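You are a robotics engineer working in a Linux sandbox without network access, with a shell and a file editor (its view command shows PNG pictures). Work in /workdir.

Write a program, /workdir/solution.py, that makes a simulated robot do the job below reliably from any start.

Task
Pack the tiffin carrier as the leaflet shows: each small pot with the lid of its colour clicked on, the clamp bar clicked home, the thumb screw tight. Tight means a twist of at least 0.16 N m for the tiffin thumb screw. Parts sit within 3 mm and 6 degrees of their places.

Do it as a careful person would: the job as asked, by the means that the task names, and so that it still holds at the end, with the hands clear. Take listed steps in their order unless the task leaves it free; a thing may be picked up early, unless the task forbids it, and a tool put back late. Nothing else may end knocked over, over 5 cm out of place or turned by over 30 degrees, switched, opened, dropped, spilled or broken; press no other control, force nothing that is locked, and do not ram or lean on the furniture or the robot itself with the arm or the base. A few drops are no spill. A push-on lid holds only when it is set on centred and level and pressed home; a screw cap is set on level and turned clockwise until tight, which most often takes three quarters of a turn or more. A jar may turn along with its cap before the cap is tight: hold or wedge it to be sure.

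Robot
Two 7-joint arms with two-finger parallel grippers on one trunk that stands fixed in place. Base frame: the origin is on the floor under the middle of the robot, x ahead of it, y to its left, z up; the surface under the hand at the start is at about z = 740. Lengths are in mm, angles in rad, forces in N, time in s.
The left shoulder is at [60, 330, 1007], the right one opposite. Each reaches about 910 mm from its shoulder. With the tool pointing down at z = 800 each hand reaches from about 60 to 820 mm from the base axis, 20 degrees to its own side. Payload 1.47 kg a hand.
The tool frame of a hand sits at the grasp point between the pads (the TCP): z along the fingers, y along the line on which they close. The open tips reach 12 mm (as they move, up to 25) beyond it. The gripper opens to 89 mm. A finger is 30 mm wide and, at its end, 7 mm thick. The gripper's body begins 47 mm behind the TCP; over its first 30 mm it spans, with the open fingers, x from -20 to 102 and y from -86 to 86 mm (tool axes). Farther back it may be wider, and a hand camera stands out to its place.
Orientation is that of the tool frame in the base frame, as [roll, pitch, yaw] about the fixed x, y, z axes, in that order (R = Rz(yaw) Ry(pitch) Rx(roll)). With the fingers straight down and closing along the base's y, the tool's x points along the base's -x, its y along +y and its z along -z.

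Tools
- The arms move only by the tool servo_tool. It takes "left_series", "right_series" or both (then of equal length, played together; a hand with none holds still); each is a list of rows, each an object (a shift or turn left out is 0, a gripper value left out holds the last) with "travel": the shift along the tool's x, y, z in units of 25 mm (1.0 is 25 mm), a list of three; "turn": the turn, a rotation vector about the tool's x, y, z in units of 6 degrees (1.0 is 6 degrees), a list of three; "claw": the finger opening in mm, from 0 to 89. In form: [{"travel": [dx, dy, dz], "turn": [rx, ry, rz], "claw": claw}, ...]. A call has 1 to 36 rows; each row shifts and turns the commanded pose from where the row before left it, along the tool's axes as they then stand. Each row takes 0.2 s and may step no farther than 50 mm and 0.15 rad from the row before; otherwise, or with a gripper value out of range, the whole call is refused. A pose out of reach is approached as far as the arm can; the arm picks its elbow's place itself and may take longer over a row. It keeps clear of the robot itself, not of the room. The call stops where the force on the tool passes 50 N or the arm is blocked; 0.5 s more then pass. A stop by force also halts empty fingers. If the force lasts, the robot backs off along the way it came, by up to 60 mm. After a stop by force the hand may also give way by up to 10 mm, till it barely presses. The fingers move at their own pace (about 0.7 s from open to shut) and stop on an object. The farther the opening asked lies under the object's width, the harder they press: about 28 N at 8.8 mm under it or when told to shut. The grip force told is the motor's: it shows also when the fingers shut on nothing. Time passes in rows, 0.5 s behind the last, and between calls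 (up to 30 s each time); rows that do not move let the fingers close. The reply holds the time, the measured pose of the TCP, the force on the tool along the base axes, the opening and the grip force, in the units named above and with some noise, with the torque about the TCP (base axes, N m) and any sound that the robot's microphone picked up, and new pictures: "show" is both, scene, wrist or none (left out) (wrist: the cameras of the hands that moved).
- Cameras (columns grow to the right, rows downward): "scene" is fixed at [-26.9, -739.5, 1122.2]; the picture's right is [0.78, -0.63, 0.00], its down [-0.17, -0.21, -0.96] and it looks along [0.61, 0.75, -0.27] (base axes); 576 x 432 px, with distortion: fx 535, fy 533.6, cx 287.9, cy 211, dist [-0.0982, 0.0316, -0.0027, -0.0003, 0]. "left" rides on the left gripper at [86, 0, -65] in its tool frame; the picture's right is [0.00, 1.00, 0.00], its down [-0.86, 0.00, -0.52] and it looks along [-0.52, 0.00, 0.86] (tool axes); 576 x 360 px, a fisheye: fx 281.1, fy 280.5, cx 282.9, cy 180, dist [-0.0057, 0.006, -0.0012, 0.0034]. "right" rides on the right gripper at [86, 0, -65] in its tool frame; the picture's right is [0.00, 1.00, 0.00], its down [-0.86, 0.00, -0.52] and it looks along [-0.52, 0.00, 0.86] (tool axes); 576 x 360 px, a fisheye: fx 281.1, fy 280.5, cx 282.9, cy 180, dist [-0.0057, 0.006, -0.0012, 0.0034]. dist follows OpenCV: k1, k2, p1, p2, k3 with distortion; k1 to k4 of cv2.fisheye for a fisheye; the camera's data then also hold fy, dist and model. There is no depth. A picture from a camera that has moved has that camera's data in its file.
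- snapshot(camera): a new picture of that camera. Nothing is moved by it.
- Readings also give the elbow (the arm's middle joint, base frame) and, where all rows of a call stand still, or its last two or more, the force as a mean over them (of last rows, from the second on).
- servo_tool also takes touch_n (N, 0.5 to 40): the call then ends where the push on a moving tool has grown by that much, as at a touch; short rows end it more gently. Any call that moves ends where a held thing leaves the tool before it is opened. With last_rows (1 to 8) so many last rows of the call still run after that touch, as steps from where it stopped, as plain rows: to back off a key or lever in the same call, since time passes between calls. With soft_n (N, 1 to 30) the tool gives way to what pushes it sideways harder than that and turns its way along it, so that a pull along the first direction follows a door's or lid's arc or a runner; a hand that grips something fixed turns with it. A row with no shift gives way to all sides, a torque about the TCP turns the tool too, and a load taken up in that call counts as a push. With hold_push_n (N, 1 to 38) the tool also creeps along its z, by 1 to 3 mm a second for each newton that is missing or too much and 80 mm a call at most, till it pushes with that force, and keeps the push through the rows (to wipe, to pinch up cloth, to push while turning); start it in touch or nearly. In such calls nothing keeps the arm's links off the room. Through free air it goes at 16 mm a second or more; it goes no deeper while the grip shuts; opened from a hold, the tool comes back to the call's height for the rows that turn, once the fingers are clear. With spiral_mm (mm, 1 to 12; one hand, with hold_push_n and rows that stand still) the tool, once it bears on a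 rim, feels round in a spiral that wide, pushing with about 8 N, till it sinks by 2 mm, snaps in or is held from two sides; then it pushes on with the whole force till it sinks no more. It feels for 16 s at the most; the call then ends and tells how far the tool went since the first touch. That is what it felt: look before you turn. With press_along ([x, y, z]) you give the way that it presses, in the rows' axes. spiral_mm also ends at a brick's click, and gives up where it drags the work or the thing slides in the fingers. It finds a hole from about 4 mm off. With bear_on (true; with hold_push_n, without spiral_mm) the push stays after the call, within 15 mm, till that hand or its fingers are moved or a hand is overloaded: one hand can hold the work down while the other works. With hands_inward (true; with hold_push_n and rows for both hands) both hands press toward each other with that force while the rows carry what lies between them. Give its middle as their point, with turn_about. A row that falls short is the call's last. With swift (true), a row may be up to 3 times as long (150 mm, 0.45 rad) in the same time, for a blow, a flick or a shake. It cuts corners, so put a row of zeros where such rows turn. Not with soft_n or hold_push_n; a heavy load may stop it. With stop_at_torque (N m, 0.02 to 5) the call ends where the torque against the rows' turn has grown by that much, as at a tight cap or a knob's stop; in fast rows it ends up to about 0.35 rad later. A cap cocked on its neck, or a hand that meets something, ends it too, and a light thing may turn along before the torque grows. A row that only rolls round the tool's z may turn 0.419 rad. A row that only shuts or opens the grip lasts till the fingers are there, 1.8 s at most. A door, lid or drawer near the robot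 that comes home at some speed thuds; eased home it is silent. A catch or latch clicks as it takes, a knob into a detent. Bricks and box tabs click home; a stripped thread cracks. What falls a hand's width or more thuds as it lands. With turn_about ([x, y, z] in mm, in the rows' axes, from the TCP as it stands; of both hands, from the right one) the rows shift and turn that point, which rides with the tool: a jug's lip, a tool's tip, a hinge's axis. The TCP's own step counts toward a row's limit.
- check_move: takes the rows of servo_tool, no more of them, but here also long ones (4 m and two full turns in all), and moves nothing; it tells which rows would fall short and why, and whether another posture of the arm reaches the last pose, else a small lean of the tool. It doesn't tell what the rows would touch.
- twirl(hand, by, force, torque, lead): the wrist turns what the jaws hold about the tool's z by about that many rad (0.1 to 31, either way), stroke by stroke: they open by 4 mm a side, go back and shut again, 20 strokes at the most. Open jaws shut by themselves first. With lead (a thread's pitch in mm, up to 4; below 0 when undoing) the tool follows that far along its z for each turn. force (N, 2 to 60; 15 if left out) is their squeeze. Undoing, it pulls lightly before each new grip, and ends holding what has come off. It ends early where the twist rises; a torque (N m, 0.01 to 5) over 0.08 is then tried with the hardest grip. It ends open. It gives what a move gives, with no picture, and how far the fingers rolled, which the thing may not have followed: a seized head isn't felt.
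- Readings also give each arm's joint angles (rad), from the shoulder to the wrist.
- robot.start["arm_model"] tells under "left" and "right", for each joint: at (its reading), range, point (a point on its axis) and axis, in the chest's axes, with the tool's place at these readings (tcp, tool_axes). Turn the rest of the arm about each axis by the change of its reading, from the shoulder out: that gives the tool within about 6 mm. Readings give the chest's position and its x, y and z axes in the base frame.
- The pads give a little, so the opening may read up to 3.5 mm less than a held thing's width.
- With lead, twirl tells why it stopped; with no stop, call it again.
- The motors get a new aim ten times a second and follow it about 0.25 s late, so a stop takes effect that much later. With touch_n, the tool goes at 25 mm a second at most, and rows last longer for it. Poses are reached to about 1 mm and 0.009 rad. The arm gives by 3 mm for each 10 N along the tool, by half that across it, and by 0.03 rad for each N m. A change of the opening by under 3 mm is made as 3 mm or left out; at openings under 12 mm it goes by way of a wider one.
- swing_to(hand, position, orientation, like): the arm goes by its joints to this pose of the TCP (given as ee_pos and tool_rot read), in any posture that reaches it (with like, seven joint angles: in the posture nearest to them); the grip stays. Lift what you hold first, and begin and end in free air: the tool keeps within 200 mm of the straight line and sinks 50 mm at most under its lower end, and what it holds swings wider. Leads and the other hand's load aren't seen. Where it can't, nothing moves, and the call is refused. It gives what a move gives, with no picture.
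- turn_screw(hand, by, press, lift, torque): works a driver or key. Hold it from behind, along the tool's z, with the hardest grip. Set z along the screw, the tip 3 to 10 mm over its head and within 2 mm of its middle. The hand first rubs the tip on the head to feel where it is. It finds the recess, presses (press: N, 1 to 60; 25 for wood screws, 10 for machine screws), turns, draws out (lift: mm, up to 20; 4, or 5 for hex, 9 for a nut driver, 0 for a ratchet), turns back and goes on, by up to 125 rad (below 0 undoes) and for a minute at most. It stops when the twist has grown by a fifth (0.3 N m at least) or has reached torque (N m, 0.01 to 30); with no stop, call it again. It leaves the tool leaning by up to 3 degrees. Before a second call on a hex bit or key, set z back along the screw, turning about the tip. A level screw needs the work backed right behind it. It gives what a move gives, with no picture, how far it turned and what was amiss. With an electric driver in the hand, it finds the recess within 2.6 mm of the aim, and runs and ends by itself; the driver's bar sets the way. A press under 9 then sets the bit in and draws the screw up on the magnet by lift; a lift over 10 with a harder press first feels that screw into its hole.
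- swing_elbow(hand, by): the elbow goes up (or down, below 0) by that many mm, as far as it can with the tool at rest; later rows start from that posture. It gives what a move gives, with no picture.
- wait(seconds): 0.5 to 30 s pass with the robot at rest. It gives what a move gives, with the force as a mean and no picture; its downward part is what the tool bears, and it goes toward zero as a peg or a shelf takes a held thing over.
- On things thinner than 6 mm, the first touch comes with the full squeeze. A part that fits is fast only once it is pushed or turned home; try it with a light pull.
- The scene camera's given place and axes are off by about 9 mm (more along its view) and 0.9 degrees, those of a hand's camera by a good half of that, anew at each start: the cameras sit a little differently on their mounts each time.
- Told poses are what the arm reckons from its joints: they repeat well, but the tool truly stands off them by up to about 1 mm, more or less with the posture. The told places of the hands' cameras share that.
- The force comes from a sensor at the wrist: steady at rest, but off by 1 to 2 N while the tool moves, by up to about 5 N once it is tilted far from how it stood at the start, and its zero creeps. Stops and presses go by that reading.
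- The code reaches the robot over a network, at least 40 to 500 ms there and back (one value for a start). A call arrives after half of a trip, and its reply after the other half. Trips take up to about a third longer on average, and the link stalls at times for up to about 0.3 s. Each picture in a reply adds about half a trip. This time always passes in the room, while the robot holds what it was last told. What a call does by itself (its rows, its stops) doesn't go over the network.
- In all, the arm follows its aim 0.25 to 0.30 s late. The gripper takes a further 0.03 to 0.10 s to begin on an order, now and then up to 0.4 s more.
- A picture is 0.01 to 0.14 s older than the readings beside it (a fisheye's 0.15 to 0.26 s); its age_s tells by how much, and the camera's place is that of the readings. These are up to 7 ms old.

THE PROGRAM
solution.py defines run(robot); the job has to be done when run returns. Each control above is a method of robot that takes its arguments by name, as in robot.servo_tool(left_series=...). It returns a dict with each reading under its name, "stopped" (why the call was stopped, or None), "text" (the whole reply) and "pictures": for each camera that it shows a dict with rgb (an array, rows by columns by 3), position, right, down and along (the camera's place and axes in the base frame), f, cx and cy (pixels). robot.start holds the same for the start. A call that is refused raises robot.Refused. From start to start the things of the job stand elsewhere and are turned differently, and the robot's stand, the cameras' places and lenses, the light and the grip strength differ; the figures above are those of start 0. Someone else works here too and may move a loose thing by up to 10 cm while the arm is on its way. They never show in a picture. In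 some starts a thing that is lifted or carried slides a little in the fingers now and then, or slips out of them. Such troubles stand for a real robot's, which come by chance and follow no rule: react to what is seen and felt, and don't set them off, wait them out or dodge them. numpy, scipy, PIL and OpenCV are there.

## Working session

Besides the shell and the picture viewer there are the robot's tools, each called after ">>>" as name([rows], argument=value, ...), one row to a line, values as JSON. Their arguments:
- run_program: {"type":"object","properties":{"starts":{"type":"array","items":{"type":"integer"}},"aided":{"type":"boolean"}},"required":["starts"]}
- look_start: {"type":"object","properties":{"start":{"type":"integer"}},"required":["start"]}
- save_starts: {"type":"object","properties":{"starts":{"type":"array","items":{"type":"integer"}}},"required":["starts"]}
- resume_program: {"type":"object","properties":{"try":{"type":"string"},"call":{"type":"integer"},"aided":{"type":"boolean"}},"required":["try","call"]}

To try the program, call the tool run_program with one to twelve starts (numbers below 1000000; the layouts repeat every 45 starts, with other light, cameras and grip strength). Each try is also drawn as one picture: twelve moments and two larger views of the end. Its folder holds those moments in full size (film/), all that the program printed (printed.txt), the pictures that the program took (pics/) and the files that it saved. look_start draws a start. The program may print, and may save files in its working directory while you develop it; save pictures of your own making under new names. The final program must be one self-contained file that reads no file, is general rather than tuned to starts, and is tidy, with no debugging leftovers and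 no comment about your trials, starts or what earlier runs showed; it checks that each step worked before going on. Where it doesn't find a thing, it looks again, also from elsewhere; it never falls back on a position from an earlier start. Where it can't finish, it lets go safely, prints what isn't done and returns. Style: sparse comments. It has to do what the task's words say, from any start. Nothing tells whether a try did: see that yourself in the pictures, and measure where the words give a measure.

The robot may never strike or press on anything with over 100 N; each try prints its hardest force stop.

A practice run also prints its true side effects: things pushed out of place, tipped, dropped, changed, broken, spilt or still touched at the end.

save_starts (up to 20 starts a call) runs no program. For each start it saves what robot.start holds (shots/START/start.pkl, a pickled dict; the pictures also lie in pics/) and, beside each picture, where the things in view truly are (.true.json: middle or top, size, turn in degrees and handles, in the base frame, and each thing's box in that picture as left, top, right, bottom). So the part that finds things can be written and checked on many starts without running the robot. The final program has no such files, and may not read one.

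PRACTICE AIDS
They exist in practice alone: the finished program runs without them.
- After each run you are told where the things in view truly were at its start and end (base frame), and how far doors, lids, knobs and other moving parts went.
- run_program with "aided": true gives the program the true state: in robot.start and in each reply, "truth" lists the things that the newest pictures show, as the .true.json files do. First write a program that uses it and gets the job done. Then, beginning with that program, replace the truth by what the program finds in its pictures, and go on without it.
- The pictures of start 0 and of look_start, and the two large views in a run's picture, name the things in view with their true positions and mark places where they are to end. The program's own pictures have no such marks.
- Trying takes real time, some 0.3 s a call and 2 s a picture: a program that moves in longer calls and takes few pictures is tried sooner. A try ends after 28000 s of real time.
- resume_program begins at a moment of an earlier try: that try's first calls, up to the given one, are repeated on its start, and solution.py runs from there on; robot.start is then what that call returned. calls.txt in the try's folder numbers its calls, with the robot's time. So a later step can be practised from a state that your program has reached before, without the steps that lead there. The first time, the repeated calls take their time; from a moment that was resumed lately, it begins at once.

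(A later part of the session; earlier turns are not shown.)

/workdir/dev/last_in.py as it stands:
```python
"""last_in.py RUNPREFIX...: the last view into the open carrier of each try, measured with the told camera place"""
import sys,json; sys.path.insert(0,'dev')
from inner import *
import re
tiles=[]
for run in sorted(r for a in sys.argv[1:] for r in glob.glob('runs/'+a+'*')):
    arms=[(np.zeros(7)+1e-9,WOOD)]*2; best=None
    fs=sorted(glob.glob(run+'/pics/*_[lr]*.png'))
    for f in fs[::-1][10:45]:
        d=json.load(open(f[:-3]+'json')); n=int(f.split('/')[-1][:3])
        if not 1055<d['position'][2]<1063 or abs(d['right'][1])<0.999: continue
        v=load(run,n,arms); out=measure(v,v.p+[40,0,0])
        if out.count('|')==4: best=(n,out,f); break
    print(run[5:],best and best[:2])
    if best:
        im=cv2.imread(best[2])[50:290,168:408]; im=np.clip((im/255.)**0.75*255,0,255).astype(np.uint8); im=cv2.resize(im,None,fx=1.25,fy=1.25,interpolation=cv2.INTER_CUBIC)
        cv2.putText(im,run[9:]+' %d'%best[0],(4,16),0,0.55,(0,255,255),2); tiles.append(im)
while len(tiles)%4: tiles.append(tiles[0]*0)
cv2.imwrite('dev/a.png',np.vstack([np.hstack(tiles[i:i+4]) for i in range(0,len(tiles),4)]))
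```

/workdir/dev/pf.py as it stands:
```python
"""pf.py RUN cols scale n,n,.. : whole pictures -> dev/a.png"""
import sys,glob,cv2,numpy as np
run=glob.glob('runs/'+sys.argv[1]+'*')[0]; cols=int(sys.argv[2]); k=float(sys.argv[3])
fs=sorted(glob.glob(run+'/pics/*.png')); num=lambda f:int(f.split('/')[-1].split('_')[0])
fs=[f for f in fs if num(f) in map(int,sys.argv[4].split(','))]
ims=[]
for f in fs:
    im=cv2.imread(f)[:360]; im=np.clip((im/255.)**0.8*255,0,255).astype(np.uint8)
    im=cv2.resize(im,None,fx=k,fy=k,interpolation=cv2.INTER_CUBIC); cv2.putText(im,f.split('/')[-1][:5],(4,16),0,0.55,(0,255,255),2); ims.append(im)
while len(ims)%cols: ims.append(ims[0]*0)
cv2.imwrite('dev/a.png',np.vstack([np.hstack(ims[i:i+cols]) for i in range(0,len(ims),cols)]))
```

```bash
cd /workdir && cat src/a_head.py src/c_arm.py src/d_view.py
```

```text
"""Packs the tiffin carrier in the order of its leaflet. Lengths in mm, angles in rad, base frame."""
import copy
from collections import namedtuple
from functools import lru_cache
from itertools import product

import cv2
import numpy as np
from scipy.spatial.transform import Rotation

rad, norm = np.radians, np.linalg.norm
UP = np.array([0.0, 0.0, 1.0])
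DOWN = np.diag([-1.0, 1.0, -1.0])


class Trouble(Exception):
    """A step has gone wrong; it may be tried again."""


def turn(vector):
    return cv2.Rodrigues(np.asarray(vector, float))[0]


def rotvec(R):
    return Rotation.from_matrix(R).as_rotvec()


def spin(angle):
    return turn(UP * angle)


def heading(angle):
    return np.array([np.cos(angle), np.sin(angle), 0.0])


def bearing(v):
    return np.arctan2(v[1], v[0])


def wrap(angle, period=2 * np.pi):
    return (angle + period / 2) % period - period / 2


def unit(v):
    return v / norm(v)


def at(p, z):
    return np.array([p[0], p[1], z], float)


def down(yaw):
    """Fingers down, the camera looking towards this bearing."""
    return spin(yaw) @ DOWN


def yaw_of(R):
    return bearing(R[:, 1]) - np.pi / 2


def align(a, b):
    """The smallest turn that takes direction a to direction b."""
    axis = np.cross(a, b)
    return turn(axis / max(norm(axis), 1e-9) * np.arctan2(norm(axis), a @ b))


def angle_between(R, other):
    return norm(rotvec(R.T @ other))


def tip_depth(opening):
    """How far the finger tips reach beyond the TCP."""
    return float(np.interp(opening, [0, 20, 34, 42, 60, 75, 89], [24.4, 25.1, 24.6, 23.8, 21.0, 17.3, 12.2]))


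# ---------------------------------------------------------------- arms

UPRIGHT = [-0.2, -0.5, 0.0, 2.15, 0.0, 1.5, 0.0]


class Arm:
    def __init__(self, robot, side, state):
        self.robot, self.side, self.state = robot, side, state
        model = robot.start['arm_model'][side]
        chest = np.array(robot.start['chest position'])
        self.rest, self.limits = np.array(model['at']), np.array(model['range'])
        self.points = np.array(model['point']) + chest
        self.axes = np.array([unit(np.array(a)) for a in model['axis']])
        self.tcp = np.array(model['tcp']) + chest
        self.tool = Rotation.from_matrix(np.array(model['tool_axes']).T).as_matrix()
        self.shoulder, self.sign = self.points[0], 1 if side == 'left' else -1
        self.mount, self.wood, self.snapped = np.zeros(7), WOOD, False
        self.aim = self.p, self.R

    def reading(self, name):
        return np.array(self.state[f'{self.side}_{name}'], float)

    p = property(lambda self: self.reading('ee_pos'))
    R = property(lambda self: Rotation.from_euler('xyz', self.reading('tool_rot')).as_matrix())
    q = property(lambda self: self.reading('joint angles'))
    width = property(lambda self: float(self.reading('width')))
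    force = property(lambda self: self.reading('ft_force'))
    squeezing = property(lambda self: self.reading('grasp_force') > 0.35)

    def call(self, control, **args):
        reply = getattr(self.robot, control)(**args)
        self.state.update(reply)
        self.snapped |= 'snap' in reply['text']
        if control != 'servo_tool':
            self.aim = self.p, self.R
        return reply

    def roll(self, p, R):
        """The wrist's roll away from the middle of its range."""
        return wrap(yaw_of(R) - bearing(p - self.shoulder) - np.pi)

    def spare(self, p, R=DOWN):
        """How much farther out the hand could reach at this pose."""
        p = p - 230 * (R[:, 2] + UP)
        return np.interp(p[2], [770, 900, 960, 1030, 1100], [718, 702, 686, 658, 620]) - norm((p - self.shoulder)[:2])

    def cramped(self, p, R):
        """By how much the wrist would be too near to the trunk."""
        return max(200 - (p - 230 * R[:, 2])[0], 0)

    def within(self, p):
        return p + min(0, self.spare(p)) * heading(bearing(p - self.shoulder))

    def chain(self, q):
        R, t, points, axes = np.eye(3), np.zeros(3), [], []
        for point, axis, change in zip(self.points, self.axes, q - self.rest):
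            points.append(R @ point + t)
            axes.append(R @ axis)
            step = turn(axis * change)
            R, t = R @ step, t + R @ (point - step @ point)
        return R @ self.tcp + t, R @ self.tool, np.array(points), np.array(axes)

    def solve(self, p, R, q):
        """Joint angles near q for this pose, the last joint unbounded; None if out of reach."""
        q = q.copy()
        for _ in range(40):
            here, axes_here, points, axes = self.chain(q)
            error = np.r_[(p - here) / 300, rotvec(R @ axes_here.T)]
            if norm(error) < 1e-3:
                return q
            J = np.c_[np.cross(axes, here - points) / 300, axes].T
            step = J.T @ np.linalg.solve(J @ J.T + 2e-3 * np.eye(6), error)
            q += step * min(1, 0.4 / np.abs(step).max())
            q[:6] = np.clip(q[:6], self.limits[:6, 0], self.limits[:6, 1])
        return None

    def path(self, p, R, step=45.0, laps=0):
        """Poses along a straight line, the turn split into a lean and a roll about the tool's z."""
        p0, R0 = self.aim
        lean = rotvec(align(R0[:, 2], R[:, 2]))
        roll = rotvec((turn(lean) @ R0).T @ R)[2] + 2 * np.pi * laps
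        n = int(max(1, np.ceil(norm(p - p0) / step), np.ceil(np.hypot(norm(lean), roll) / 0.14)))
        return [(p0 + (p - p0) * s, turn(lean * s) @ R0 @ spin(roll * s)) for s in np.arange(1, n + 1) / n]

    def follow(self, poses, q):
        for p, R in poses[len(poses) % 3 or 3:][::3] + poses[-1:]:
            q = self.solve(p, R, q)
            if q is None:
                break
        return q

    def play(self, poses, claw=None, **options):
        """Rows count from the commanded pose, which the reading strays from a little: the aim keeps track of it."""
        for first in range(0, len(poses), 36):
            (p0, R0), rows = self.aim, []
            for p, R in poses[first:first + 36]:
                rows.append({'travel': (R0.T @ (p - p0) / 25).tolist(), 'turn': (rotvec(R0.T @ R) / rad(6)).tolist()})
                p0, R0 = p, R
            if claw is not None:
                rows[0]['claw'] = float(claw)
            reply = self.rows(rows, **options)
            self.aim = self.p, self.R
            if reply['stopped'] or norm(self.p - p) > 10:
                break
            if norm(self.p - p) < 1.6 and angle_between(R, self.R) < 0.015:
                self.aim = p + 0.3 * (self.p - p), R @ turn(0.3 * rotvec(R.T @ self.R))
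        return reply

    def rows(self, rows, **options):
        return self.call('servo_tool', **{self.side + '_series': rows}, **options)

    def go(self, p, R=None, step=45.0, claw=None, **options):
        """Straight to a pose, rolling the way that keeps the last joint within its range."""
        p, R = np.array(p, float), self.R if R is None else R
        laps = 0
        if angle_between(self.R, R) > 0.1 or norm((p - self.p)[:2]) > 30:
            q = self.follow(self.path(p, R), self.q)
            if q is not None and abs(q[6]) > np.pi:
                _, tool, _, axes = self.chain(q)
                laps = -int(np.sign(q[6] * (axes[6] @ tool[:, 2])))
        return self.play(self.path(p, R, step, laps), claw, **options)

    def move(self, p, R=None, **options):
        """A move through free air."""
        stopped = self.go(p, R, **options)['stopped']
        if stopped:
            raise Trouble(stopped)

    def rise(self, z, step=30.0):
        if self.p[2] < z - 2:
            if self.spare(at(self.p, z)) < 0 and self.p[2] < 840:
                self.move(at(self.p, 860), step=step)
            self.move(self.within(at(self.p, z)), step=step)

    def retire(self):
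        """Out of the other arm's way, with the elbow straight up."""
        self.rise(1075)
        try:
            self.call('swing_to', hand=self.side, position=[310, 390 * self.sign, 1090], orientation=[np.pi, 0, 0],
                      like=UPRIGHT)
        except self.robot.Refused:
            self.move([320, 340 * self.sign, 1090], down(np.pi))

    def travel(self, p, R, **options):
        """Over the carrier to a pose at least as high. An elbow that strays towards the wall is set right first."""
        if self.sign * (self.reading('elbow') - self.shoulder)[1] > 150 or abs(self.q[0]) > 2.4:
            self.retire()
        self.rise(CRUISE)
        self.move(self.within(p), R, **options)

    def settle(self, p, R):
        for _ in range(3):
            if norm(self.p - p) < 0.8 and angle_between(self.R, R) < 0.006:
                break
            self.move(p, R)

    def feel(self, p, R, step, force):
        """Moves till it touches something; tells whether it did."""
        stopped = self.go(p, R, step=step, touch_n=force)['stopped']
        if stopped and 'as was asked' not in stopped:
            raise Trouble(stopped)
        return bool(stopped)

    def grip(self, opening):
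        return self.rows([{'claw': float(np.clip(opening, 0, 89))}])

    def press(self, force):
        """From a light touch, pushes down till something snaps or the force is reached, and comes back.

        The arm gives way askew under an upright load, so the rows lead along that way and nothing is dragged.
        """
        tcp, _, points, axes = self.chain(self.q)
        J = np.cross(axes, tcp - UP * tip_depth(self.width) - points)
        way = J.T @ J[:, 2]
        travel, rest, steps = self.R.T @ way / way[2] * 2 / 25, self.force[2] - 2, 0
        while steps < 18 and not self.snapped and self.force[2] - rest < force:
            self.rows([{'travel': (-travel).tolist()}, {}])
            steps += 1
        self.rows([{'travel': travel.tolist()}] * steps + [{}])
        self.aim = self.p, self.R

    def twist(self, torque):
        """Grips and rolls clockwise in small steps till this twist is felt, then lets go; tells whether it was."""
        opening, rest = self.width, self.reading('torque')[2]
        self.grip(0)
        for _ in range(90):
            self.rows([{'turn': [0, 0, 0.15]}, {}, {}])
            felt = self.reading('torque')[2] - rest
            if felt >= torque:
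                break
        self.grip(opening)
        self.aim = self.p, self.R
        return felt >= torque

    def look(self):
        return View(self.rows([{}], show='wrist')['pictures'][self.side], self)


# ---------------------------------------------------------------- pictures

CAMERA_AT = np.array([86.3, 0.0, -64.2])
CAMERA_AXES = np.array([[0, 1, 0], [-0.856, 0, -0.517], [-0.517, 0, 0.856]]).T
OPPONENT = np.array([[0.58, 0.58, 0.58], [1.4, -1.4, 0], [0.8, 0.8, -1.6]], np.float32).T
# Tints are log(R/G), log(G/B), balanced on the board's wood. Colours: least and most hue, least saturation.
WOOD = np.array([0.19, 0.2])
COLOURS = {'red': (-45, 25, 0.2), 'orange': (48, 65.5, 0.55), 'yellow': (66, 100, 0.42), 'green': (105, 180, 0.24)}


def sample(image, pixels):
    flat = np.asarray(pixels, np.float32).reshape(pixels.shape[0], -1, 2)
    values = cv2.remap(image, flat[..., 0], flat[..., 1], cv2.INTER_LINEAR, borderValue=0)
    return values.reshape(pixels.shape[:-1] + image.shape[2:])


class View:
    """A hand camera's picture; its place follows from the tool's pose and the arm's mount estimate."""

    def __init__(self, picture, arm):
        self.arm, self.p, self.width = arm, arm.p, arm.width
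        self.rgb = cv2.GaussianBlur(picture['rgb'].astype(np.float32), (0, 0), 0.6)
        self.colour = self.rgb @ OPPONENT
        self.tint, self.paints = -np.diff(np.log(self.rgb + 8), axis=2), {}
        told = np.array([picture[k] for k in ('right', 'down', 'along')]).T
        self.told_axes = Rotation.from_matrix(told).as_matrix()
        self.R = Rotation.from_matrix(told @ CAMERA_AXES.T).as_matrix()
        self.focal = np.array([picture['f'], picture.get('fy', picture['f'])])
        self.middle = np.array([picture['cx'], picture['cy']])
        self.dist = np.r_[np.array(picture['dist'], float)[:4][::-1], 1.0]
        self.clear = self.clear_pixels()

    @property
    def eye(self):
        return self.p + self.R @ (CAMERA_AT + self.arm.mount[3:6])

    @property
    def axes(self):
        return self.told_axes @ turn(self.arm.mount[:3])

    def project(self, points):
        d = (np.asarray(points, float) - self.eye) @ self.axes
        r = np.hypot(d[..., 0], d[..., 1]) + 1e-9
        angle = np.arctan2(r, d[..., 2])
        stretch = angle * np.polyval(self.dist, np.minimum(angle, 1.3) ** 2) / r * (1 + self.arm.mount[6])
        return d[..., :2] * stretch[..., None] * self.focal + self.middle

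    def read(self, layer, points):
        """The layer's values at these points, and how well each point is seen."""
        pixels = self.project(points)
        weight = (sample(self.clear, pixels) > 0.99) * np.clip((620 - norm(points - self.eye, axis=-1)) / 250, 0, 1)
        return sample(layer, pixels), weight.astype(np.float32)

    def painted(self, colour):
        if colour not in self.paints:
            least, most, saturation = COLOURS[colour]
            u, v = np.moveaxis(self.tint - self.arm.wood + WOOD, 2, 0)
            hue = np.degrees(np.arctan2(v, u))
            share = (hue > least) * (hue < most) * np.clip((np.hypot(u, v) - saturation) / 0.12 + 0.5, 0, 1)
            self.paints[colour] = share.astype(np.float32)
        return self.paints[colour]

    def blank(self, mask, points):
        points = points[(points - self.eye) @ self.axes[:, 2] > 0.1 * norm(points - self.eye, axis=1)]
        if len(points) > 2:
            cv2.fillConvexPoly(mask, cv2.convexHull(self.project(points).astype(np.int32)), 0)

    def without(self, points):
        """This view with the body that spans these points masked out."""
        view = copy.copy(self)
        view.clear = self.clear.copy()
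        self.blank(view.clear, points)
        return view

    def clear_pixels(self):
        """Where the picture shows the room rather than the fingers or the lens's dark corners."""
        rows, columns = self.rgb.shape[:2]
        clear = np.zeros((rows, columns), np.uint8)
        cv2.circle(clear, tuple(self.middle.astype(int).tolist()), 280, 1, -1)
        clear[[0, 1, -2, -1]] = clear[:, [0, 1, -2, -1]] = 0
        half, tip = self.width / 2, tip_depth(self.width)
        margin = 1.0 if self.arm.mount.any() else 5.0
        for side in (-1, 1):
            pad = [(x * (15 + margin), side * (half + y), tip + z) for x in (-1, 1)
                   for y, z in ((-margin, margin), (7 + margin, margin), (-margin, -40), (12 + margin, -40))]
            link = [(x * (16 + margin), side * y, z) for x in (-1, 1)
                    for y, z in ((half, tip - 38), (half + 32, tip - 38), (half + 40, tip - 52), (0, -55), (50, -75))]
            for part in (pad, link):
                self.blank(clear, self.p + np.array(part) @ self.R.T)
        return clear.astype(np.float32)

    def seek(self, points, tangents, kind, reach):
        """The edge nearest to each point of a curve: its pixel, the curve's normal and the edge's strength."""
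        pixels = self.project(points)
        along = self.project(points + tangents * 0.1) - pixels
        along /= norm(along, axis=1, keepdims=True) + 1e-9
        normal = along[:, ::-1] * [1, -1]
        zoom = np.ones(len(points))
        if kind == 'ridge':
            zoom = np.clip(0.8 * self.focal[0] / norm(points - self.eye, axis=1), 1, 2.5)
        offsets = np.arange(-reach - 2, reach + 2.1, 0.5)
        grid = pixels[:, None] + (normal * zoom[:, None])[:, None] * offsets[:, None]
        profile = sum(sample(self.colour, grid + along[:, None] * k) for k in (-1, 0, 1)) / 3
        if kind == 'ridge':
            light = profile[..., 0]
            response = light[:, 4:-4] - 0.7 * np.maximum(light[:, :-8], light[:, 8:]) \
                - 0.3 * np.minimum(light[:, :-8], light[:, 8:])
        else:
            change = profile[:, 5:-3] - profile[:, 3:-5]
            response = norm(change * ([0.3, 1, 1] if kind == 'hue' else [1, 1, 1]), axis=2)
        offsets = offsets[4:-4]
        peaks = (response[:, 1:-1] >= response[:, :-2]) & (response[:, 1:-1] > response[:, 2:])
        merit = response[:, 1:-1] * peaks * np.exp(-0.7 * (offsets[1:-1] / reach) ** 2)
        best, row = merit.argmax(1) + 1, np.arange(len(points))
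        low, top, high = (response[row, best + k] for k in (-1, 0, 1))
        shift = offsets[best] + 0.25 * np.clip((high - low) / np.maximum(2 * top - low - high, 1e-6), -1, 1)
        found = pixels + normal * (shift * zoom)[:, None]
        seen = sample(self.clear, np.stack([pixels, found], 1)).min(1) > 0.99
        strength = np.where(merit.max(1) > 0, np.clip(top / 12, 0, 1), 0)
        return found[seen], normal[seen], strength[seen], seen


# ---------------------------------------------------------------- outlines
# A shape gives its visible curves (points, tangents, kind of edge) for an eye in the thing's own frame.

def arc(radius, z, kind, middle=0.0, half=np.pi, spacing=2.5):
    angles = middle + np.linspace(-half, half, int(max(6, 2 * half * radius / spacing)), endpoint=False)
    cos, sin = np.cos(angles), np.sin(angles)
    return np.c_[radius * cos, radius * sin, np.full(len(cos), z)], np.c_[-sin, cos, 0 * cos], kind


def line(a, b, kind='step', spacing=2.5):
    a, b = np.array(a, float), np.array(b, float)
    s = np.linspace(0.1, 0.9, int(max(2, norm(b - a) / spacing)))[:, None]
    return a + (b - a) * s, np.tile(unit(b - a), (len(s), 1)), kind


def drum(eye, radius, bottom, top, kind):
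    """The silhouette of a cylinder."""
    towards, half = bearing(eye), np.arccos(min(1, radius / max(norm(eye[:2]), 1e-6)))
    spacing = min(2.5, radius / 10)
    curves = [arc(radius, z, kind, towards + np.pi, np.pi - half, spacing) for z, faces in
              ((top, eye[2] > top), (bottom, eye[2] < bottom)) if faces]
    if half > 0.1:
        curves += [arc(radius, z, kind, towards, half, spacing) for z, faces in
                   ((top, eye[2] > top), (bottom, eye[2] < bottom)) if not faces]
        for side in (radius * heading(towards - half), radius * heading(towards + half)):
            curves.append(line(at(side, bottom), at(side, top), kind, spacing))
    return curves


def residuals(marks, R, p):
    return np.concatenate([((view.project(p + points @ R.T) - found) * normal).sum(1) * weight
                           for view, points, found, normal, weight in marks])


def adjust(misfit, x, scale, stiffness):
    """One robust least-squares step from x, each unknown drawn to zero by its stiffness."""
    error = misfit(x)
    J = np.stack([(misfit(x + 0.05 * nudge) - error) / 0.05 for nudge in np.eye(len(x))], 1)
    step = np.zeros(len(x))
    for _ in range(12):
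        weighted = J.T / (1 + ((error + J @ step) / scale) ** 2)
        step = -np.linalg.solve(weighted @ J + stiffness * np.eye(len(x)), weighted @ error + stiffness * x)
    return x + step


def surest(fits):
    return max(fits, key=lambda fit: fit.score)


class Fit:
    """A shape's pose, fitted to the edges in some views. It may shift along x, y, z and turn about them: a, b, c."""

    def __init__(self, views, shape, p, R=None, free='xy', reaches=(8, 4, 2.5, 2), axes=np.eye(3), pivot=0.0):
        self.p, self.R, self.axes, self.pivot = np.array(p, float), np.eye(3) if R is None else R, axes, pivot
        self.score, self.count, self.marks = 0.0, 0, []
        index = ['xyzabc'.index(letter) for letter in free]
        for reach in reaches:
            self.marks = self.gather(views, shape, reach)
            self.count = sum(len(mark[1]) for mark in self.marks)
            if self.count < 12:
                self.score = 0.0
                return
            x = adjust(lambda x: residuals(self.marks, *self.moved(index, x)), np.zeros(len(index)), reach / 4, 0.02)
            self.R, self.p = self.moved(index, x)
            weight = np.concatenate([mark[4] for mark in self.marks])
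            self.score = np.mean(weight * (np.abs(residuals(self.marks, self.R, self.p)) < 0.9 * weight))

    def doubted(self):
        """Marks the fit down, so that one with fewer freedoms wins where it does about as well."""
        self.score -= 0.06
        return self

    def moved(self, index, x):
        change = np.zeros(6)
        change[index] = x
        R = turn(self.axes @ change[3:] / 50) @ self.R
        return R, self.p + self.axes @ change[:3] + (self.R[:, 2] - R[:, 2]) * self.pivot

    def gather(self, views, shape, reach):
        marks = []
        for view in views:
            curves, own = shape(self.R.T @ (view.eye - self.p)), []
            for kind in sorted({curve[2] for curve in curves}):
                points, tangents = (np.vstack([curve[k] for curve in curves if curve[2] == kind]) for k in (0, 1))
                found, normal, weight, seen = view.seek(self.p + points @ self.R.T, tangents @ self.R.T, kind, reach)
                own.append((points[seen], found, normal, weight))
            marks.append((view, *map(np.concatenate, zip(*own))))
        return [mark for mark in marks if len(mark[1])]
```

```bash
cd /workdir && cat src/f_maps.py; cat dev/mk.py; ls dev; sed -n 300,322p src/m_job.py
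```

```text
# ---------------------------------------------------------------- maps of where a thing may lie

CELL = 2.0


def ground(middle, half):
    x, y = (m + np.arange(-h, h + 1, CELL) for m, h in zip(middle[:2], np.broadcast_to(half, 2)))
    return np.stack(np.broadcast_arrays(x[:, None], y[None], middle[2]), -1)


def correlate(image, kernel):
    return cv2.filter2D(image.astype(np.float32), -1, kernel.astype(np.float32), borderType=cv2.BORDER_CONSTANT)


def edge_maps(views, points, curves, yaws=(0.0,)):
    """How well the edges, seen from above, follow a flat outline laid at each point, for each yaw."""
    outline, tangents = (np.vstack([curve[k] for curve in curves]) for k in (0, 1))
    layers = 0
    for view in views:
        image, weight = view.read(view.colour, points + UP * outline[:, 2].mean())
        weight = cv2.erode(weight, np.ones((3, 3)))
        along_x, along_y = np.gradient(image, axis=(0, 1))
        edge = ((along_x + 1j * along_y) ** 2).sum(-1)
        edge *= weight / (np.abs(edge) + 60)
        layers = layers + np.dstack([edge.real, edge.imag, weight])
    layers = cv2.GaussianBlur(layers, (0, 0), 1.0)
    size, maps = int(norm(outline[:, :2], axis=1).max() / CELL) + 1, []
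    for yaw in yaws:
        cells = np.round((outline @ spin(yaw).T)[:, :2] / CELL).astype(int) + size
        angle = 2 * (bearing(tangents.T) + yaw)
        kernel = np.zeros((2 * size + 1, 2 * size + 1, 3))
        np.add.at(kernel, tuple(cells.T), np.c_[-np.cos(angle), -np.sin(angle), np.ones(len(angle))] / len(angle))
        real, imaginary, weight = (correlate(layers[..., k], kernel[..., k]) for k in range(3))
        maps.append((real + imaginary) / (weight + 0.3))
    return np.array(maps)


def colour_map(views, points, colour, radius, levels):
    """How much of a stack of discs at each point has this colour."""
    disc = norm(ground(np.zeros(3), 20), axis=-1) <= radius
    votes = weights = 0
    for view in views:
        layer = view.painted(colour)
        for level in levels:
            image, weight = view.read(layer, points + UP * level)
            votes, weights = votes + image * weight, weights + weight
    return correlate(votes, disc) / (correlate(weights, disc) + 0.2 * disc.sum() * len(levels))


def peaks(score, points, apart, count, least):
    score = score.copy()
    for _ in range(count):
        best = np.unravel_index(score.argmax(), score.shape)
        if score[best] < least:
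            return
        yield best
        score[norm(points - points[best], axis=-1) < apart] = 0


def average(views, layers, points):
    """The weighted mean over the views of a layer along the last axis but one of the points."""
    values, weights = zip(*(view.read(layer, points) for view, layer in zip(views, layers)))
    return (np.array(values) * weights).sum((0, -1)) / (np.sum(weights, (0, -1)) + 1e-3)


def ridges(views, points, across):
    """How much brighter each row of points is than what lies beside it."""
    light = [view.colour[..., 0] for view in views]
    on, left, right = (average(views, light, points + k * across) for k in (0, -1, 1))
    return (on - (left + right) / 2) / (np.median(on) + 10)
import sys,glob,pickle,base64,py_compile
# usage: mk.py final | mk.py [last] [run step]
src=''.join(open(f).read() for f in sorted(glob.glob('/workdir/src/*.py')))
a=sys.argv[1:]
if a!=['final']:
    res=None
    if len(a)>1:
        st=pickle.load(open(glob.glob(f'/workdir/runs/{a[1]}*')[0]+'/states.pkl','rb'))[int(a[2])]
        res=base64.b64encode(pickle.dumps(st)).decode(); print('resume at call',st[1])
    src+=f'\nRESUME={res!r}\nLAST={a[0] if a else 99}\n'+open('/workdir/dev/dbg.py').read()
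import os
if os.environ.get('EXP'): src+=open('/workdir/dev/exp.py').read()
open('/workdir/solution.py','w').write(src); py_compile.compile('/workdir/solution.py',doraise=True)
a.png
b.png
base.py
bias.py
c.png
cal_0.pkl
cal_10.pkl
cal_12.pkl
cal_13.pkl
cal_14.pkl
cal_15.pkl
cal_18.pkl
cal_19.pkl
cal_2.pkl
cal_3.pkl
cal_4.pkl
cal_6.pkl
cal_7.pkl
cal_8.pkl
col1.py
crop28.py
cut.sh
d.png
dbg.py
det1.py
det2.py
det3.py
det4.py
det5.py
det6.py
divided.pkl
dv0.py
dv1.py
dv2.py
ed.py
elb.py
ev.sh
exp.py
exp_old.py
final_055.py
final_061.py
final_064.py
fl.py
fl2.py
fy.py
geo1.py
geo2.py
geo3.py
geo4.py
geo5.py
hs.py
inner.py
kf.py
kin.py
last_in.py
leaf.py
leaf2.py
lg.py
lg.sh
lp.py
mk.py
mk.sh
mount1.pkl
mv.py
mvd.py
off.py
pf.py
pick.py
plot.py
pp.py
reach.py
sheet.py
sheet0.png
sheet1.png
show.py
sl.py
sum.py
t1.py
t10.py
t11.py
t12.py
t13.py
t2.py
t28.py
t29.pkl
t29.py
t3.py
t30.py
t31.py
t4.py
t5.py
t6.py
t7.py
t8.py
t9.py
tab.py
tab2.py
tab3.py
tr.py
ty0.py
ty1.py
ty2.py
u1.py
u2.py
u3.py
u4.py
u5.py
v1.py
w1.py
w2.py
y1.py
        thing, blocks = hold.thing, scene.blocks([hold.thing])
        taker = max((arm, *self.arms), key=self.serves)
        spots = (scene.board.p + ground(np.zeros(3), BOARD_HALF - 45)[::8, ::8] @ scene.board.R.T).reshape(-1, 3)
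        room = (norm(spots[:, None, :2] - blocks[:, :2], axis=2) - blocks[:, 3]).min(1) - thing.radius
        apart = norm(spots - scene.frame.p, axis=1) - thing.radius
        reach = [min(arm.spare(at(spot, CRUISE)), taker.spare(at(spot, CRUISE)), 0) for spot in spots]
        merit = np.minimum(room, 45) + np.minimum(apart, 150) / 2 - norm(spots - hold.pose[0], axis=1) / 30 + reach
        merit -= np.maximum(-arm.sign * spots[:, 1] - 150, 0) / 2
        for spot in barred:
            merit[norm(spots - spot, axis=1) < 100] -= 100

        def offer(best, rest, yaw):
            height, tilt, cost = rest
            p, R = spots[best] + UP * height, spin(yaw) @ tilt
            hand, axes = hold.hand(p, R)
            room = scene.clearance(hand + hand_points(round(hold.width) + 12) @ axes.T, blocks)
            roll, next_roll = (abs(each.roll(hand, axes)) for each in (arm, self.arm_for(p)))
            return (merit[best] - cost + min(room, 10) + 5 * min(room - 4, 0) - arm.cramped(hand, axes)
                    + min(arm.spare(at(hand, CRUISE), axes), 0) / 4 - 30 * max(roll - 2.3, 0)
                    - 3 * abs(next_roll - np.pi / 2) - 20 * axes[2, 2]), p, R

        choices = product(peaks(merit - merit.min() + 1, spots, 25, 8, 1), thing.rests(), YAWS[::3])
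        return max((offer(*choice) for choice in choices), key=lambda offer: offer[0])[1:]
```

```bash
cd /workdir && cat dev/dbg.py dev/exp.py dev/sum.py dev/base.py dev/sl.py | cut -c1-260; for f in $(grep -l "held thing left" runs/*/printed.txt); do echo "$(basename $(dirname $f)) $(grep -c 'Trouble.*held thing left' $f) $(grep 'Not done' $f | cut -c1-80)"; done
```

```text
# ======== dev wrapper
import pickle, base64, time, traceback
np.set_printoptions(precision=1, suppress=True, linewidth=220)
SHOTS=[]; TRUTH={}; LOG=open('log.txt','w'); NCALL=[0]
def log(*a): print(*a,file=LOG); LOG.flush()
def both(*a): print(*a); log(*a)
_call=Arm.call
def call(self,control,**args):
    r=_call(self,control,**args); NCALL[0]+=1
    seen=set()
    for t in r.get('truth') or []:
        if t['name'] not in seen: TRUTH[t['name']]=[]
        seen.add(t['name']); TRUTH[t['name']].append(t)
    n=len(args.get(self.side+'_series',[]))
    extra=[l[:110] for l in r['text'].split('\n') if not l.startswith(('left_','right_','chest','clock','stopped','stops so','picture')) and 'joints allow' not in l and l.strip()]
    log(f"  c{NCALL[0]} {self.side[0]} {control[:5]} n{n}",{k:v for k,v in args.items() if 'series' not in k and k!='hand'} or '','p',self.p,'yaw %.0f lean %.0f'%(np.degrees(wrap(yaw_of(self.R))),np.degrees(np.arccos(np.clip(-self.R[2,2],-1,1)))),'F',self.forc
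    if control=='twirl': log('     TEXT',r['text'].split('right_elbow' if self.side=='right' else 'left_elbow')[-1].replace('\n',' | ')[-200:])
    if args.get('show'):
        pic=dict(r['pictures'][self.side])
        SHOTS.append(dict(tag=f'c{NCALL[0]}',side=self.side,pic=pic,p=self.p,R=self.R,w=self.width,truth=r.get('truth'),mount=self.mount.copy(),wood=self.wood))
        log('  shot',len(SHOTS)-1)
    return r
Arm.call=call
NAME={'lid':'tiffin lid','clamp bar':'tiffin clamp bar','thumb screw':'tiffin thumb screw','frame':'tiffin frame','first laddoo':'laddoo','second laddoo':'laddoo'}
def err(t,p=None,R=None):
    p=t.p if p is None else p; R=t.R if R is None else R
    if p is None: return 'MISSING'
    c=p+R[:,2]*{Screw:-12,Bar:8,Frame:104}.get(type(t),t.height/2)
    tilt=np.degrees(np.arccos(np.clip(R[2,2],-1,1)))
    ts=TRUTH.get(NAME.get(t.name,t.name))
    if not ts: return f'{p} tilt {tilt:.0f}'
    x=min(ts,key=lambda x:norm((x['centre']-c)[:2]))
    dy=wrap(np.degrees(bearing(R[:,0]))-x['yaw'],180) if isinstance(t,(Tin,Bar,Frame)) else 0
    return f"{p} err {c-x['centre']} dyaw {dy:.1f} tilt {tilt:.0f}/{x['tilt']}"
def wrapm(cls,name,after):
    f=getattr(cls,name)
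    def g(self,*a,**k):
        r=f(self,*a,**k); after(self,r,*a,**k); return r
    setattr(cls,name,g)
wrapm(Thing,'take',lambda s,r,fit:log('    take',s.name,err(s),'sc %.2f n %d'%(fit.score,fit.count)))
wrapm(Hold,'measure',lambda s,r,v:log('    hold',s.thing.name,s.p,'ax',np.degrees(s.R[:2,2]),err(s.thing,*s.pose)))
wrapm(Job,'choose_grasp',lambda s,r,arm,t,f:log('     grasp',t.name,(g:=r[0]).p,'yaw %.0f lean %.0f'%(np.degrees(wrap(yaw_of(g.R))),np.degrees(np.arcsin(g.R[2,0]))),g.direct,g.width,'room %.1f'%r[1]))
wrapm(Scene,'still_there',lambda s,r,t,*v:r or log('    NOT THERE',t.name,err(t)))
wrapm(Scene,'search',lambda s,r,ts,*a,**k:log('    search',[t.name for t in ts] if len(ts)<3 else 'all','missing',[t.name for t in r]))
wrapm(Scene,'follow_carrier',lambda s,r,v:log('    carrier',r,s.top.name,err(s.top)))
wrapm(Job,'nested',lambda s,r,t,*a:log('    nested',r,LASTFIT[0],err(t)))
wrapm(Job,'in_compartment',lambda s,r,t,sh,a:log('    compartment',r,t.p-s.compartment(a),err(t)))
LASTFIT=[None]
wrapm(Job,'lift',lambda s,r:log('    lifted',s.hold.thing.name,'by',s.hold.pose[0]-s.hold.thing.p,'inward',s.scene.inward(s.hold.thing.p,s.hold.thing.radius+40)[:2]))
wrapm(Job,'touch',lambda s,r,p,R:log('    touch',p,'met %.1f'%r))
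wrapm(Job,'find_inside',lambda s,r,t,*a:isinstance(t,Cap) and log('    capoff',t.name,(t.p-s.compartment(0 if 'pickle' in t.name else np.pi))[:2]))
wrapm(Job,'lower',lambda s,r,p,*a:log('    lower',r,'want',p,'got',s.hold.pose[0]))
for nm in ('hunt','set_aside'):
    def mk(nm,f):
        def g(self,*a): both('  !!',nm,*[getattr(x,'name','') for x in a]); return f(self,*a)
        return g
    setattr(Job,nm,mk(nm,getattr(Job,nm)))
_init=Trouble.__init__
Trouble.__init__=lambda s,*a:(both('  !! TROUBLE',NCALL[0],str(a[0])[:100]),_init(s,*a))[1]
def dump(job):
    b=job.scene.board
    if b is not None: b.marks=[]
    return dict(scene={k:v for k,v in job.scene.__dict__.items()},arms=[(a.mount,a.wood) for a in job.arms],arm=job.arm and job.arm.side)
def plain(job):
    s=job.scene; allt=[s.frame]+s.tins+s.pots+s.caps+s.laddoos+[s.lid,s.bar,s.screw]
    return dict(things={t.name:(t.p,t.R) for t in allt},packed=[t.name for t in s.packed],board=(s.board.p,s.board.R),arms=[(a.mount,a.wood) for a in job.arms],arm=job.arm and job.arm.side)
def restore(job,d):
    s=job.scene; allt={t.name:t for t in [s.frame]+s.loose}
    for n,(p,R) in d['things'].items(): allt[n].p,allt[n].R=p,R
    for n in d['packed']: s.pack(allt[n])
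    s.board=Fit([],board_shape,*d['board']); s.screw.holder=s.board.p+s.board.R@FIXTURES[0][:3]
    for a,(m,w) in zip(job.arms,d['arms']): a.mount,a.wood=m,w
    job.arm={'left':job.left,'right':job.right,None:None}[d['arm']]
STATES={}
_steps=Job.steps
def steps(job):
    out=[]; L=_steps(job); first=0
    if RESUME:
        first,c,d=pickle.loads(base64.b64decode(RESUME)); restore(job,d); NCALL[0]=c
    for k,(words,f,args,vital) in enumerate(L):
        def g(*a,k=k,f=f,words=words):
            log('STEP',k,words); t=time.time()
            r=f(*a)
            STATES[k+1]=(k+1,NCALL[0],plain(job)); pickle.dump(STATES,open('states.pkl','wb'))
            if k==0:
                for a_ in job.arms: log('    mount',a_.mount*[573,573,573,10,10,10,1000]/10)
                for t_ in [job.scene.frame]+job.scene.loose: log('    found',t_.name,err(t_))
            log('DONE',k,'call',NCALL[0],'%.0fs'%(time.time()-t),err(a[0]) if a else '')
            return r
        if first<=k<LAST: out.append(Step(words,g,args,vital))
    return out
Job.steps=steps
_run=run
def run(robot):
    t=time.time()
    try: _run(robot)
    except Exception: both(traceback.format_exc()[-900:])
    both('steps done',max(STATES,default=0),'calls',NCALL[0],'shots',len(SHOTS),'%.0fs'%(time.time()-t))
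    for s in SHOTS: s['pic']={k:v for k,v in s['pic'].items()}
    pickle.dump(SHOTS,open('shots.pkl','wb'))

_fit=Fit.__init__
def fit_init(self,views,shape,p,R=None,free='xy',reaches=(8,4,2.5,2),axes=np.eye(3),pivot=0.0):
    _fit(self,views,shape,p,R,free,reaches,axes,pivot)
    if 'zab' in free: LASTFIT[0]=(self.p,np.degrees(self.R[:2,2]),round(self.score,2))
    if axes is not None and not np.allclose(axes,np.eye(3)):
        log('      fit',free,reaches[0],'sc %.2f n %d'%(self.score,self.count),'dp',axes.T@(self.p-p),'dr',np.degrees(axes.T@rotvec(self.R@R.T)))
Fit.__init__=fit_init

_restore=restore
def restore(job,d):
    _restore(job,d); job.scene.tins[0].p=np.array([449.9,137.9,752.]); job.scene.tins[0].R=spin(rad(-74)); job.arm=job.left
import sys,re,glob
import numpy as np
for run in sorted(r for a in sys.argv[1:] for r in glob.glob('runs/'+a+'*')):
    step=0; ev=[]; grip=0; press=[]; lastF=0
    for l in open(run+'/log.txt'):
        if l.startswith('STEP'): step=int(l.split()[1])
        m=re.match(r'  c(\d+) .* F \[(.*?)\] (?:T\S+ )?w (\S+) (\S+)',l)
        if m:
            c=m[1]
            if step in (10,11) and 29<float(m[3])<34: grip=max(grip,float(m[4]))
            if 'snap' in l: press.append('%d:%.0f'%(step,float(m[2].split()[2])))
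            if 'out of reach' in l and 'swing' not in l: ev.append(f'{step}:reach@{c}')
            if 'thud' in l or 'crack' in l: ev.append(f'{step}:'+l[l.index('heard'):].strip()[:30])
        for k,t in (('lower False','blocked'),('nested False','unnested'),('compartment False','off'),('NOT THERE','gone'),('carrier False','moved'),('!! hunt','hunt'),('!! set_aside','aside')):
            if k in l: ev.append(f'{step}:{t}@{c}'+('(%s)'%l.split()[2][:5] if t=='gone' else ''))
        if 'TROUBLE' in l: ev.append(f'{step}:TROUBLE@{c}')
        m=re.match(r'    hold .* err \[(.*?)\]',l)
        if m and np.linalg.norm(np.array(m[1].split(),float)[:2])>2: ev.append(f'{step}:holderr@{c}[{" ".join(m[1].split())}]')
        m=re.match(r'    compartment True \[(.*?)\]',l)
        if m and np.linalg.norm(np.array(m[1].split(),float))>1.6: ev.append(f'{step}:near[{" ".join(m[1].split())}]')
    print(run[5:],'grip %.0f'%grip,'snap',' '.join(press),'|',' '.join(ev)[:900])
import numpy as np, cv2, time
from scipy.spatial.transform import Rotation as Rot

DOWN = np.diag([-1.0, 1.0, -1.0])
def rz(a): return Rot.from_euler('z', a).as_matrix()
def ry(a): return Rot.from_euler('y', a).as_matrix()
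def rx(a): return Rot.from_euler('x', a).as_matrix()
rad = np.radians

class Bot:
    def __init__(s, robot):
        s.r = robot; s.last = robot.start
    def pose(s, h):
        return np.array(s.last[h+'_ee_pos'], float), Rot.from_euler('xyz', s.last[h+'_tool_rot']).as_matrix()
    def rows(s, p0, R0, p1, R1, step=40., turn=0.13, claw=None):
        rv = Rot.from_matrix(R0.T @ R1).as_rotvec()
        n = int(max(1, np.ceil(np.linalg.norm(p1-p0)/step), np.ceil(np.linalg.norm(rv)/turn)))
        out = []; R = R0
        dR = Rot.from_rotvec(rv/n).as_matrix()
        for i in range(n):
            row = {'travel': list(map(float, R.T @ (p1-p0)/n/25)), 'turn': list(map(float, rv/n/rad(6)))}
            if claw is not None: row['claw'] = float(claw)
            out.append(row); R = R @ dR
        return out
    def call(s, h, rows, **kw):
        for i in range(0, len(rows), 36):
            s.last = s.r.servo_tool(**{h+'_series': rows[i:i+36]}, **kw)
            if s.last['stopped']:
                print('stopped', s.last['stopped']); break
        return s.last
    def go(s, h, p, R=None, step=40., claw=None, **kw):
        p0, R0 = s.pose(h)
        R = R0 if R is None else R
        return s.call(h, s.rows(p0, R0, np.array(p, float), R, step, claw=claw), **kw)
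    def claw(s, h, w):
        return s.call(h, [{'claw': float(w)}])
    def snap(s, c):
        r = s.r.snapshot(camera=c)
        return r
    def camto(s, h, cam, R, **kw):
        return s.go(h, np.array(cam) - R @ np.array([86, 0, -65.]), R, **kw)
import glob,re,sys
n=0
for run in sorted(glob.glob('runs/*')):
    try: L=open(run+'/log.txt').read().split('\n')
    except: continue
    if run<'runs/030': continue
    step='';prev=''
    for l in L:
        if l.startswith('STEP'): step=l[5:28]
        m=re.match(r'  c(\d+) (\w) servo n(\d+) (\{.*?\})? ?p \[(.*?)\].* w ([\d.]+) ([\d.]+)',l)
        if m:
            if 'left the tool' in l:
                print(run[5:],step.ljust(24),'n',m.group(3),re.search(r'row (\d+)',l).group(1),'from',prev,'to',' '.join('%.0f'%float(x) for x in m.group(5).split()),'w',m.group(6),'touch' if m.group(4) else '')
            prev=' '.join('%.0f'%float(x) for x in m.group(5).split())
    n+=any(l.startswith('DONE 4') for l in L)
print(n,'runs got past the tins')
011_start1 0 
029_start4 2 Not done: the second laddoo in its place; the lid on; the clamp bar clicked home
029_start8 1 
031_start4 1 Not done: the thumb screw tight
032_start15 2 
032_start4 1 
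034_start11 1 
034_start9 1 
036_start17 1 
036_start18 1 
039_start49 1 
039_start60 1 
039_start61 1 
043_start48 1 
043_start55 1 
045_start56 1 
046_start20 2 
049_start22 1 
049_start65 1 
049_start69 1 
050_start100 5 
050_start105 1 Not done: the egg curry tin in the frame; the divided tin in the frame; the pick
050_start90 1 
050_start98 1 Not done: the rice tin in the frame; the dal tin in the frame; the egg curry tin
051_start98 2 
052_start105 1 
053_start106 1 Not done: the first laddoo in its place
053_start108 3 
053_start109 1 
053_start113 1 
054_start110 1 
054_start115 2 
060_start154 1 
061_start31 2 
061_start32 1 
061_start37 1 
063_start163 1 
064_start38 1 
064_start41 1 Not done: the clamp bar clicked home; the thumb screw in the bar; the thumb scre
```

```bash
cd /workdir && python3 dev/sl.py; python3 dev/pf.py 064_start41 3 0.95 562,567,574,579,586,616,648,655,829; (timeout 500 python3 dev/last_in.py 064 > dev/li.txt 2>&1; cp dev/a.png dev/b.png; python3 dev/pf.py 064_start41 3 0.95 562,567,574,579,586,616,648,655,829); cat dev/li.txt
```

```text
031_start4 12 the clamp bar clicke  n 7 4 from 586 -256 815 to 586 -255 911 w 0.0 
032_start15 3 the egg curry tin in   n 4 4 from 296 366 806 to 296 366 831 w 0.0 
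032_start15 3 the egg curry tin in   n 15 1 from 296 366 831 to 296 366 840 w 0.0 
032_start4 1 the rice tin in the f  n 7 7 from 598 297 830 to 597 297 1014 w 0.0 
034_start11 10 the second laddoo in  n 25 6 from 311 183 804 to 311 183 801 w 30.4 touch
034_start12 9 the first laddoo in i  n 1 1 from 448 4 922 to 448 4 923 w 31.6 
034_start13 10 the second laddoo in  n 1 1 from 448 72 920 to 448 72 921 w 31.2 
034_start9 4 the divided tin in th  n 4 4 from 337 242 806 to 338 242 831 w 0.0 
036_start17 11 the second laddoo in  n 11 5 from 347 -180 1009 to 388 -57 1010 w 30.8 
036_start18 10 the first laddoo in   n 15 5 from 296 -387 1009 to 358 -270 1008 w 29.9 
039_start49 1 the rice tin in the f  n 7 1 from 598 298 832 to 598 298 835 w 0.0 
039_start60 2 the dal tin in the fr  n 7 5 from 560 374 831 to 559 375 949 w 0.0 
039_start61 11 the second laddoo in  n 4 1 from 239 17 789 to 239 17 795 w 31.4 
043_start48 3 the egg curry tin in   n 4 4 from 264 440 806 to 265 439 831 w 0.0 
043_start55 11 the second laddoo in  n 7 2 from 498 73 922 to 497 74 928 w 31.3 
045_start56 11 the second laddoo in  n 4 3 from 358 128 794 to 358 128 812 w 30.4 
049_start22 10 the first laddoo in   n 7 7 from 552 155 922 to 552 155 946 w 30.4 
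049_start65 11 the second laddoo in  n 1 1 from 440 104 793 to 439 104 793 w 31.2 
049_start65 11 the second laddoo in  n 8 4 from 381 126 815 to 381 126 899 w 30.0 
049_start69 1 the rice tin in the f  n 4 4 from 581 275 805 to 581 275 830 w 0.0 
050_start100 1 the rice tin in the f  n 8 5 from 591 216 831 to 592 216 949 w 0.0 
050_start100 2 the dal tin in the fr  n 15 12 from 560 458 1042 to 474 149 1043 w 0.0 
050_start100 10 the first laddoo in   n 8 8 from 435 -266 814 to 435 -266 998 w 30.4 
050_start100 10 the first laddoo in   n 4 4 from 378 -90 1028 to 379 -90 880 w 30.0 
050_start100 10 the first laddoo in   n 4 1 from 416 -82 789 to 416 -81 794 w 31.6 
050_start101 11 the second laddoo in  n 1 1 from 358 127 794 to 358 127 794 w 31.9 
050_start105 3 the egg curry tin in   n 8 8 from 295 366 831 to 294 365 1021 w 0.0 
050_start90 13 the lid on            n 4 4 from 634 -124 789 to 634 -124 814 w 0.0 
050_start98 1 the rice tin in the f  n 7 7 from 396 125 847 to 395 125 1033 w 0.0 
051_start98 1 the rice tin in the f  n 7 4 from 375 113 836 to 375 113 940 w 0.0 
051_start98 3 the egg curry tin in   n 4 4 from 318 566 802 to 318 566 827 w 0.0 
052_start105 1 the rice tin in the f  n 4 4 from 591 167 805 to 591 167 830 w 0.0 
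053_start106 10 the first laddoo in   n 4 4 from 240 17 790 to 240 17 815 w 30.5 
053_start108 1 the rice tin in the f  n 4 4 from 590 216 805 to 590 217 830 w 0.0 
053_start108 1 the rice tin in the f  n 15 1 from 590 217 830 to 590 216 840 w 0.0 
053_start108 6 the chutney pot in it  n 15 11 from 302 -324 1028 to 464 -60 1029 w 28.8 
053_start109 13 the lid on            n 4 4 from 511 -88 790 to 512 -88 815 w 0.0 
053_start113 2 the dal tin in the fr  n 8 4 from 567 420 824 to 567 419 919 w 0.0 
054_start110 8 the chutney pot lid c  n 21 21 from 457 -164 849 to 457 -164 788 w 32.8 touch
054_start115 1 the rice tin in the f  n 12 5 from 547 330 1043 to 495 248 1042 w 0.0 
054_start115 13 the lid on            n 4 4 from 557 -62 790 to 557 -63 815 w 0.0 
060_start154 3 the egg curry tin in   n 7 6 from 365 537 802 to 372 496 847 w 0.0 
063_start163 6 the chutney pot in it  n 5 5 from 341 -218 791 to 341 -218 846 w 28.1 
98 runs got past the tins
064_start38 (511, 'tin [504.5  94.3] 0.92 yaw 1.5 | red 1.0,-0.1 (1.0) | green 0.4,0.3 (0.5) | L- 0.3,-0.1 (0.3) | L+ -1.2,1.0 (1.5)')
064_start39 (382, 'tin [450.8  98.3] 0.93 yaw 1.2 | red -0.7,0.1 (0.7) | green 0.6,-0.6 (0.8) | L- -1.6,0.0 (1.6) | L+ -0.2,-0.2 (0.3)')
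064_start40 (422, 'tin [447.2 197. ] 0.98 yaw 0.8 | red -0.7,-0.6 (0.9) | green -0.6,0.0 (0.6) | L- 0.0,0.3 (0.3) | L+ -0.7,0.2 (0.7)')
064_start41 None
064_start42 (379, 'tin [495.7 195. ] 0.95 yaw -0.2 | red -0.9,0.3 (0.9) | green 0.0,-0.2 (0.2) | L- -0.7,0.0 (0.7) | L+ -0.1,-0.0 (0.1)')
064_start43 (409, 'tin [555.   91.6] 0.97 yaw 2.5 | red -0.3,-0.4 (0.5) | green 0.4,-0.5 (0.6) | L- -0.0,0.6 (0.6) | L+ -0.3,0.6 (0.7)')
064_start44 (409, 'tin [460.9 139.5] 1.00 yaw -1.5 | red 0.0,-0.1 (0.1) | green 0.1,-0.0 (0.1) | L- 0.3,-0.6 (0.7) | L+ 0.6,1.7 (1.8)')
```

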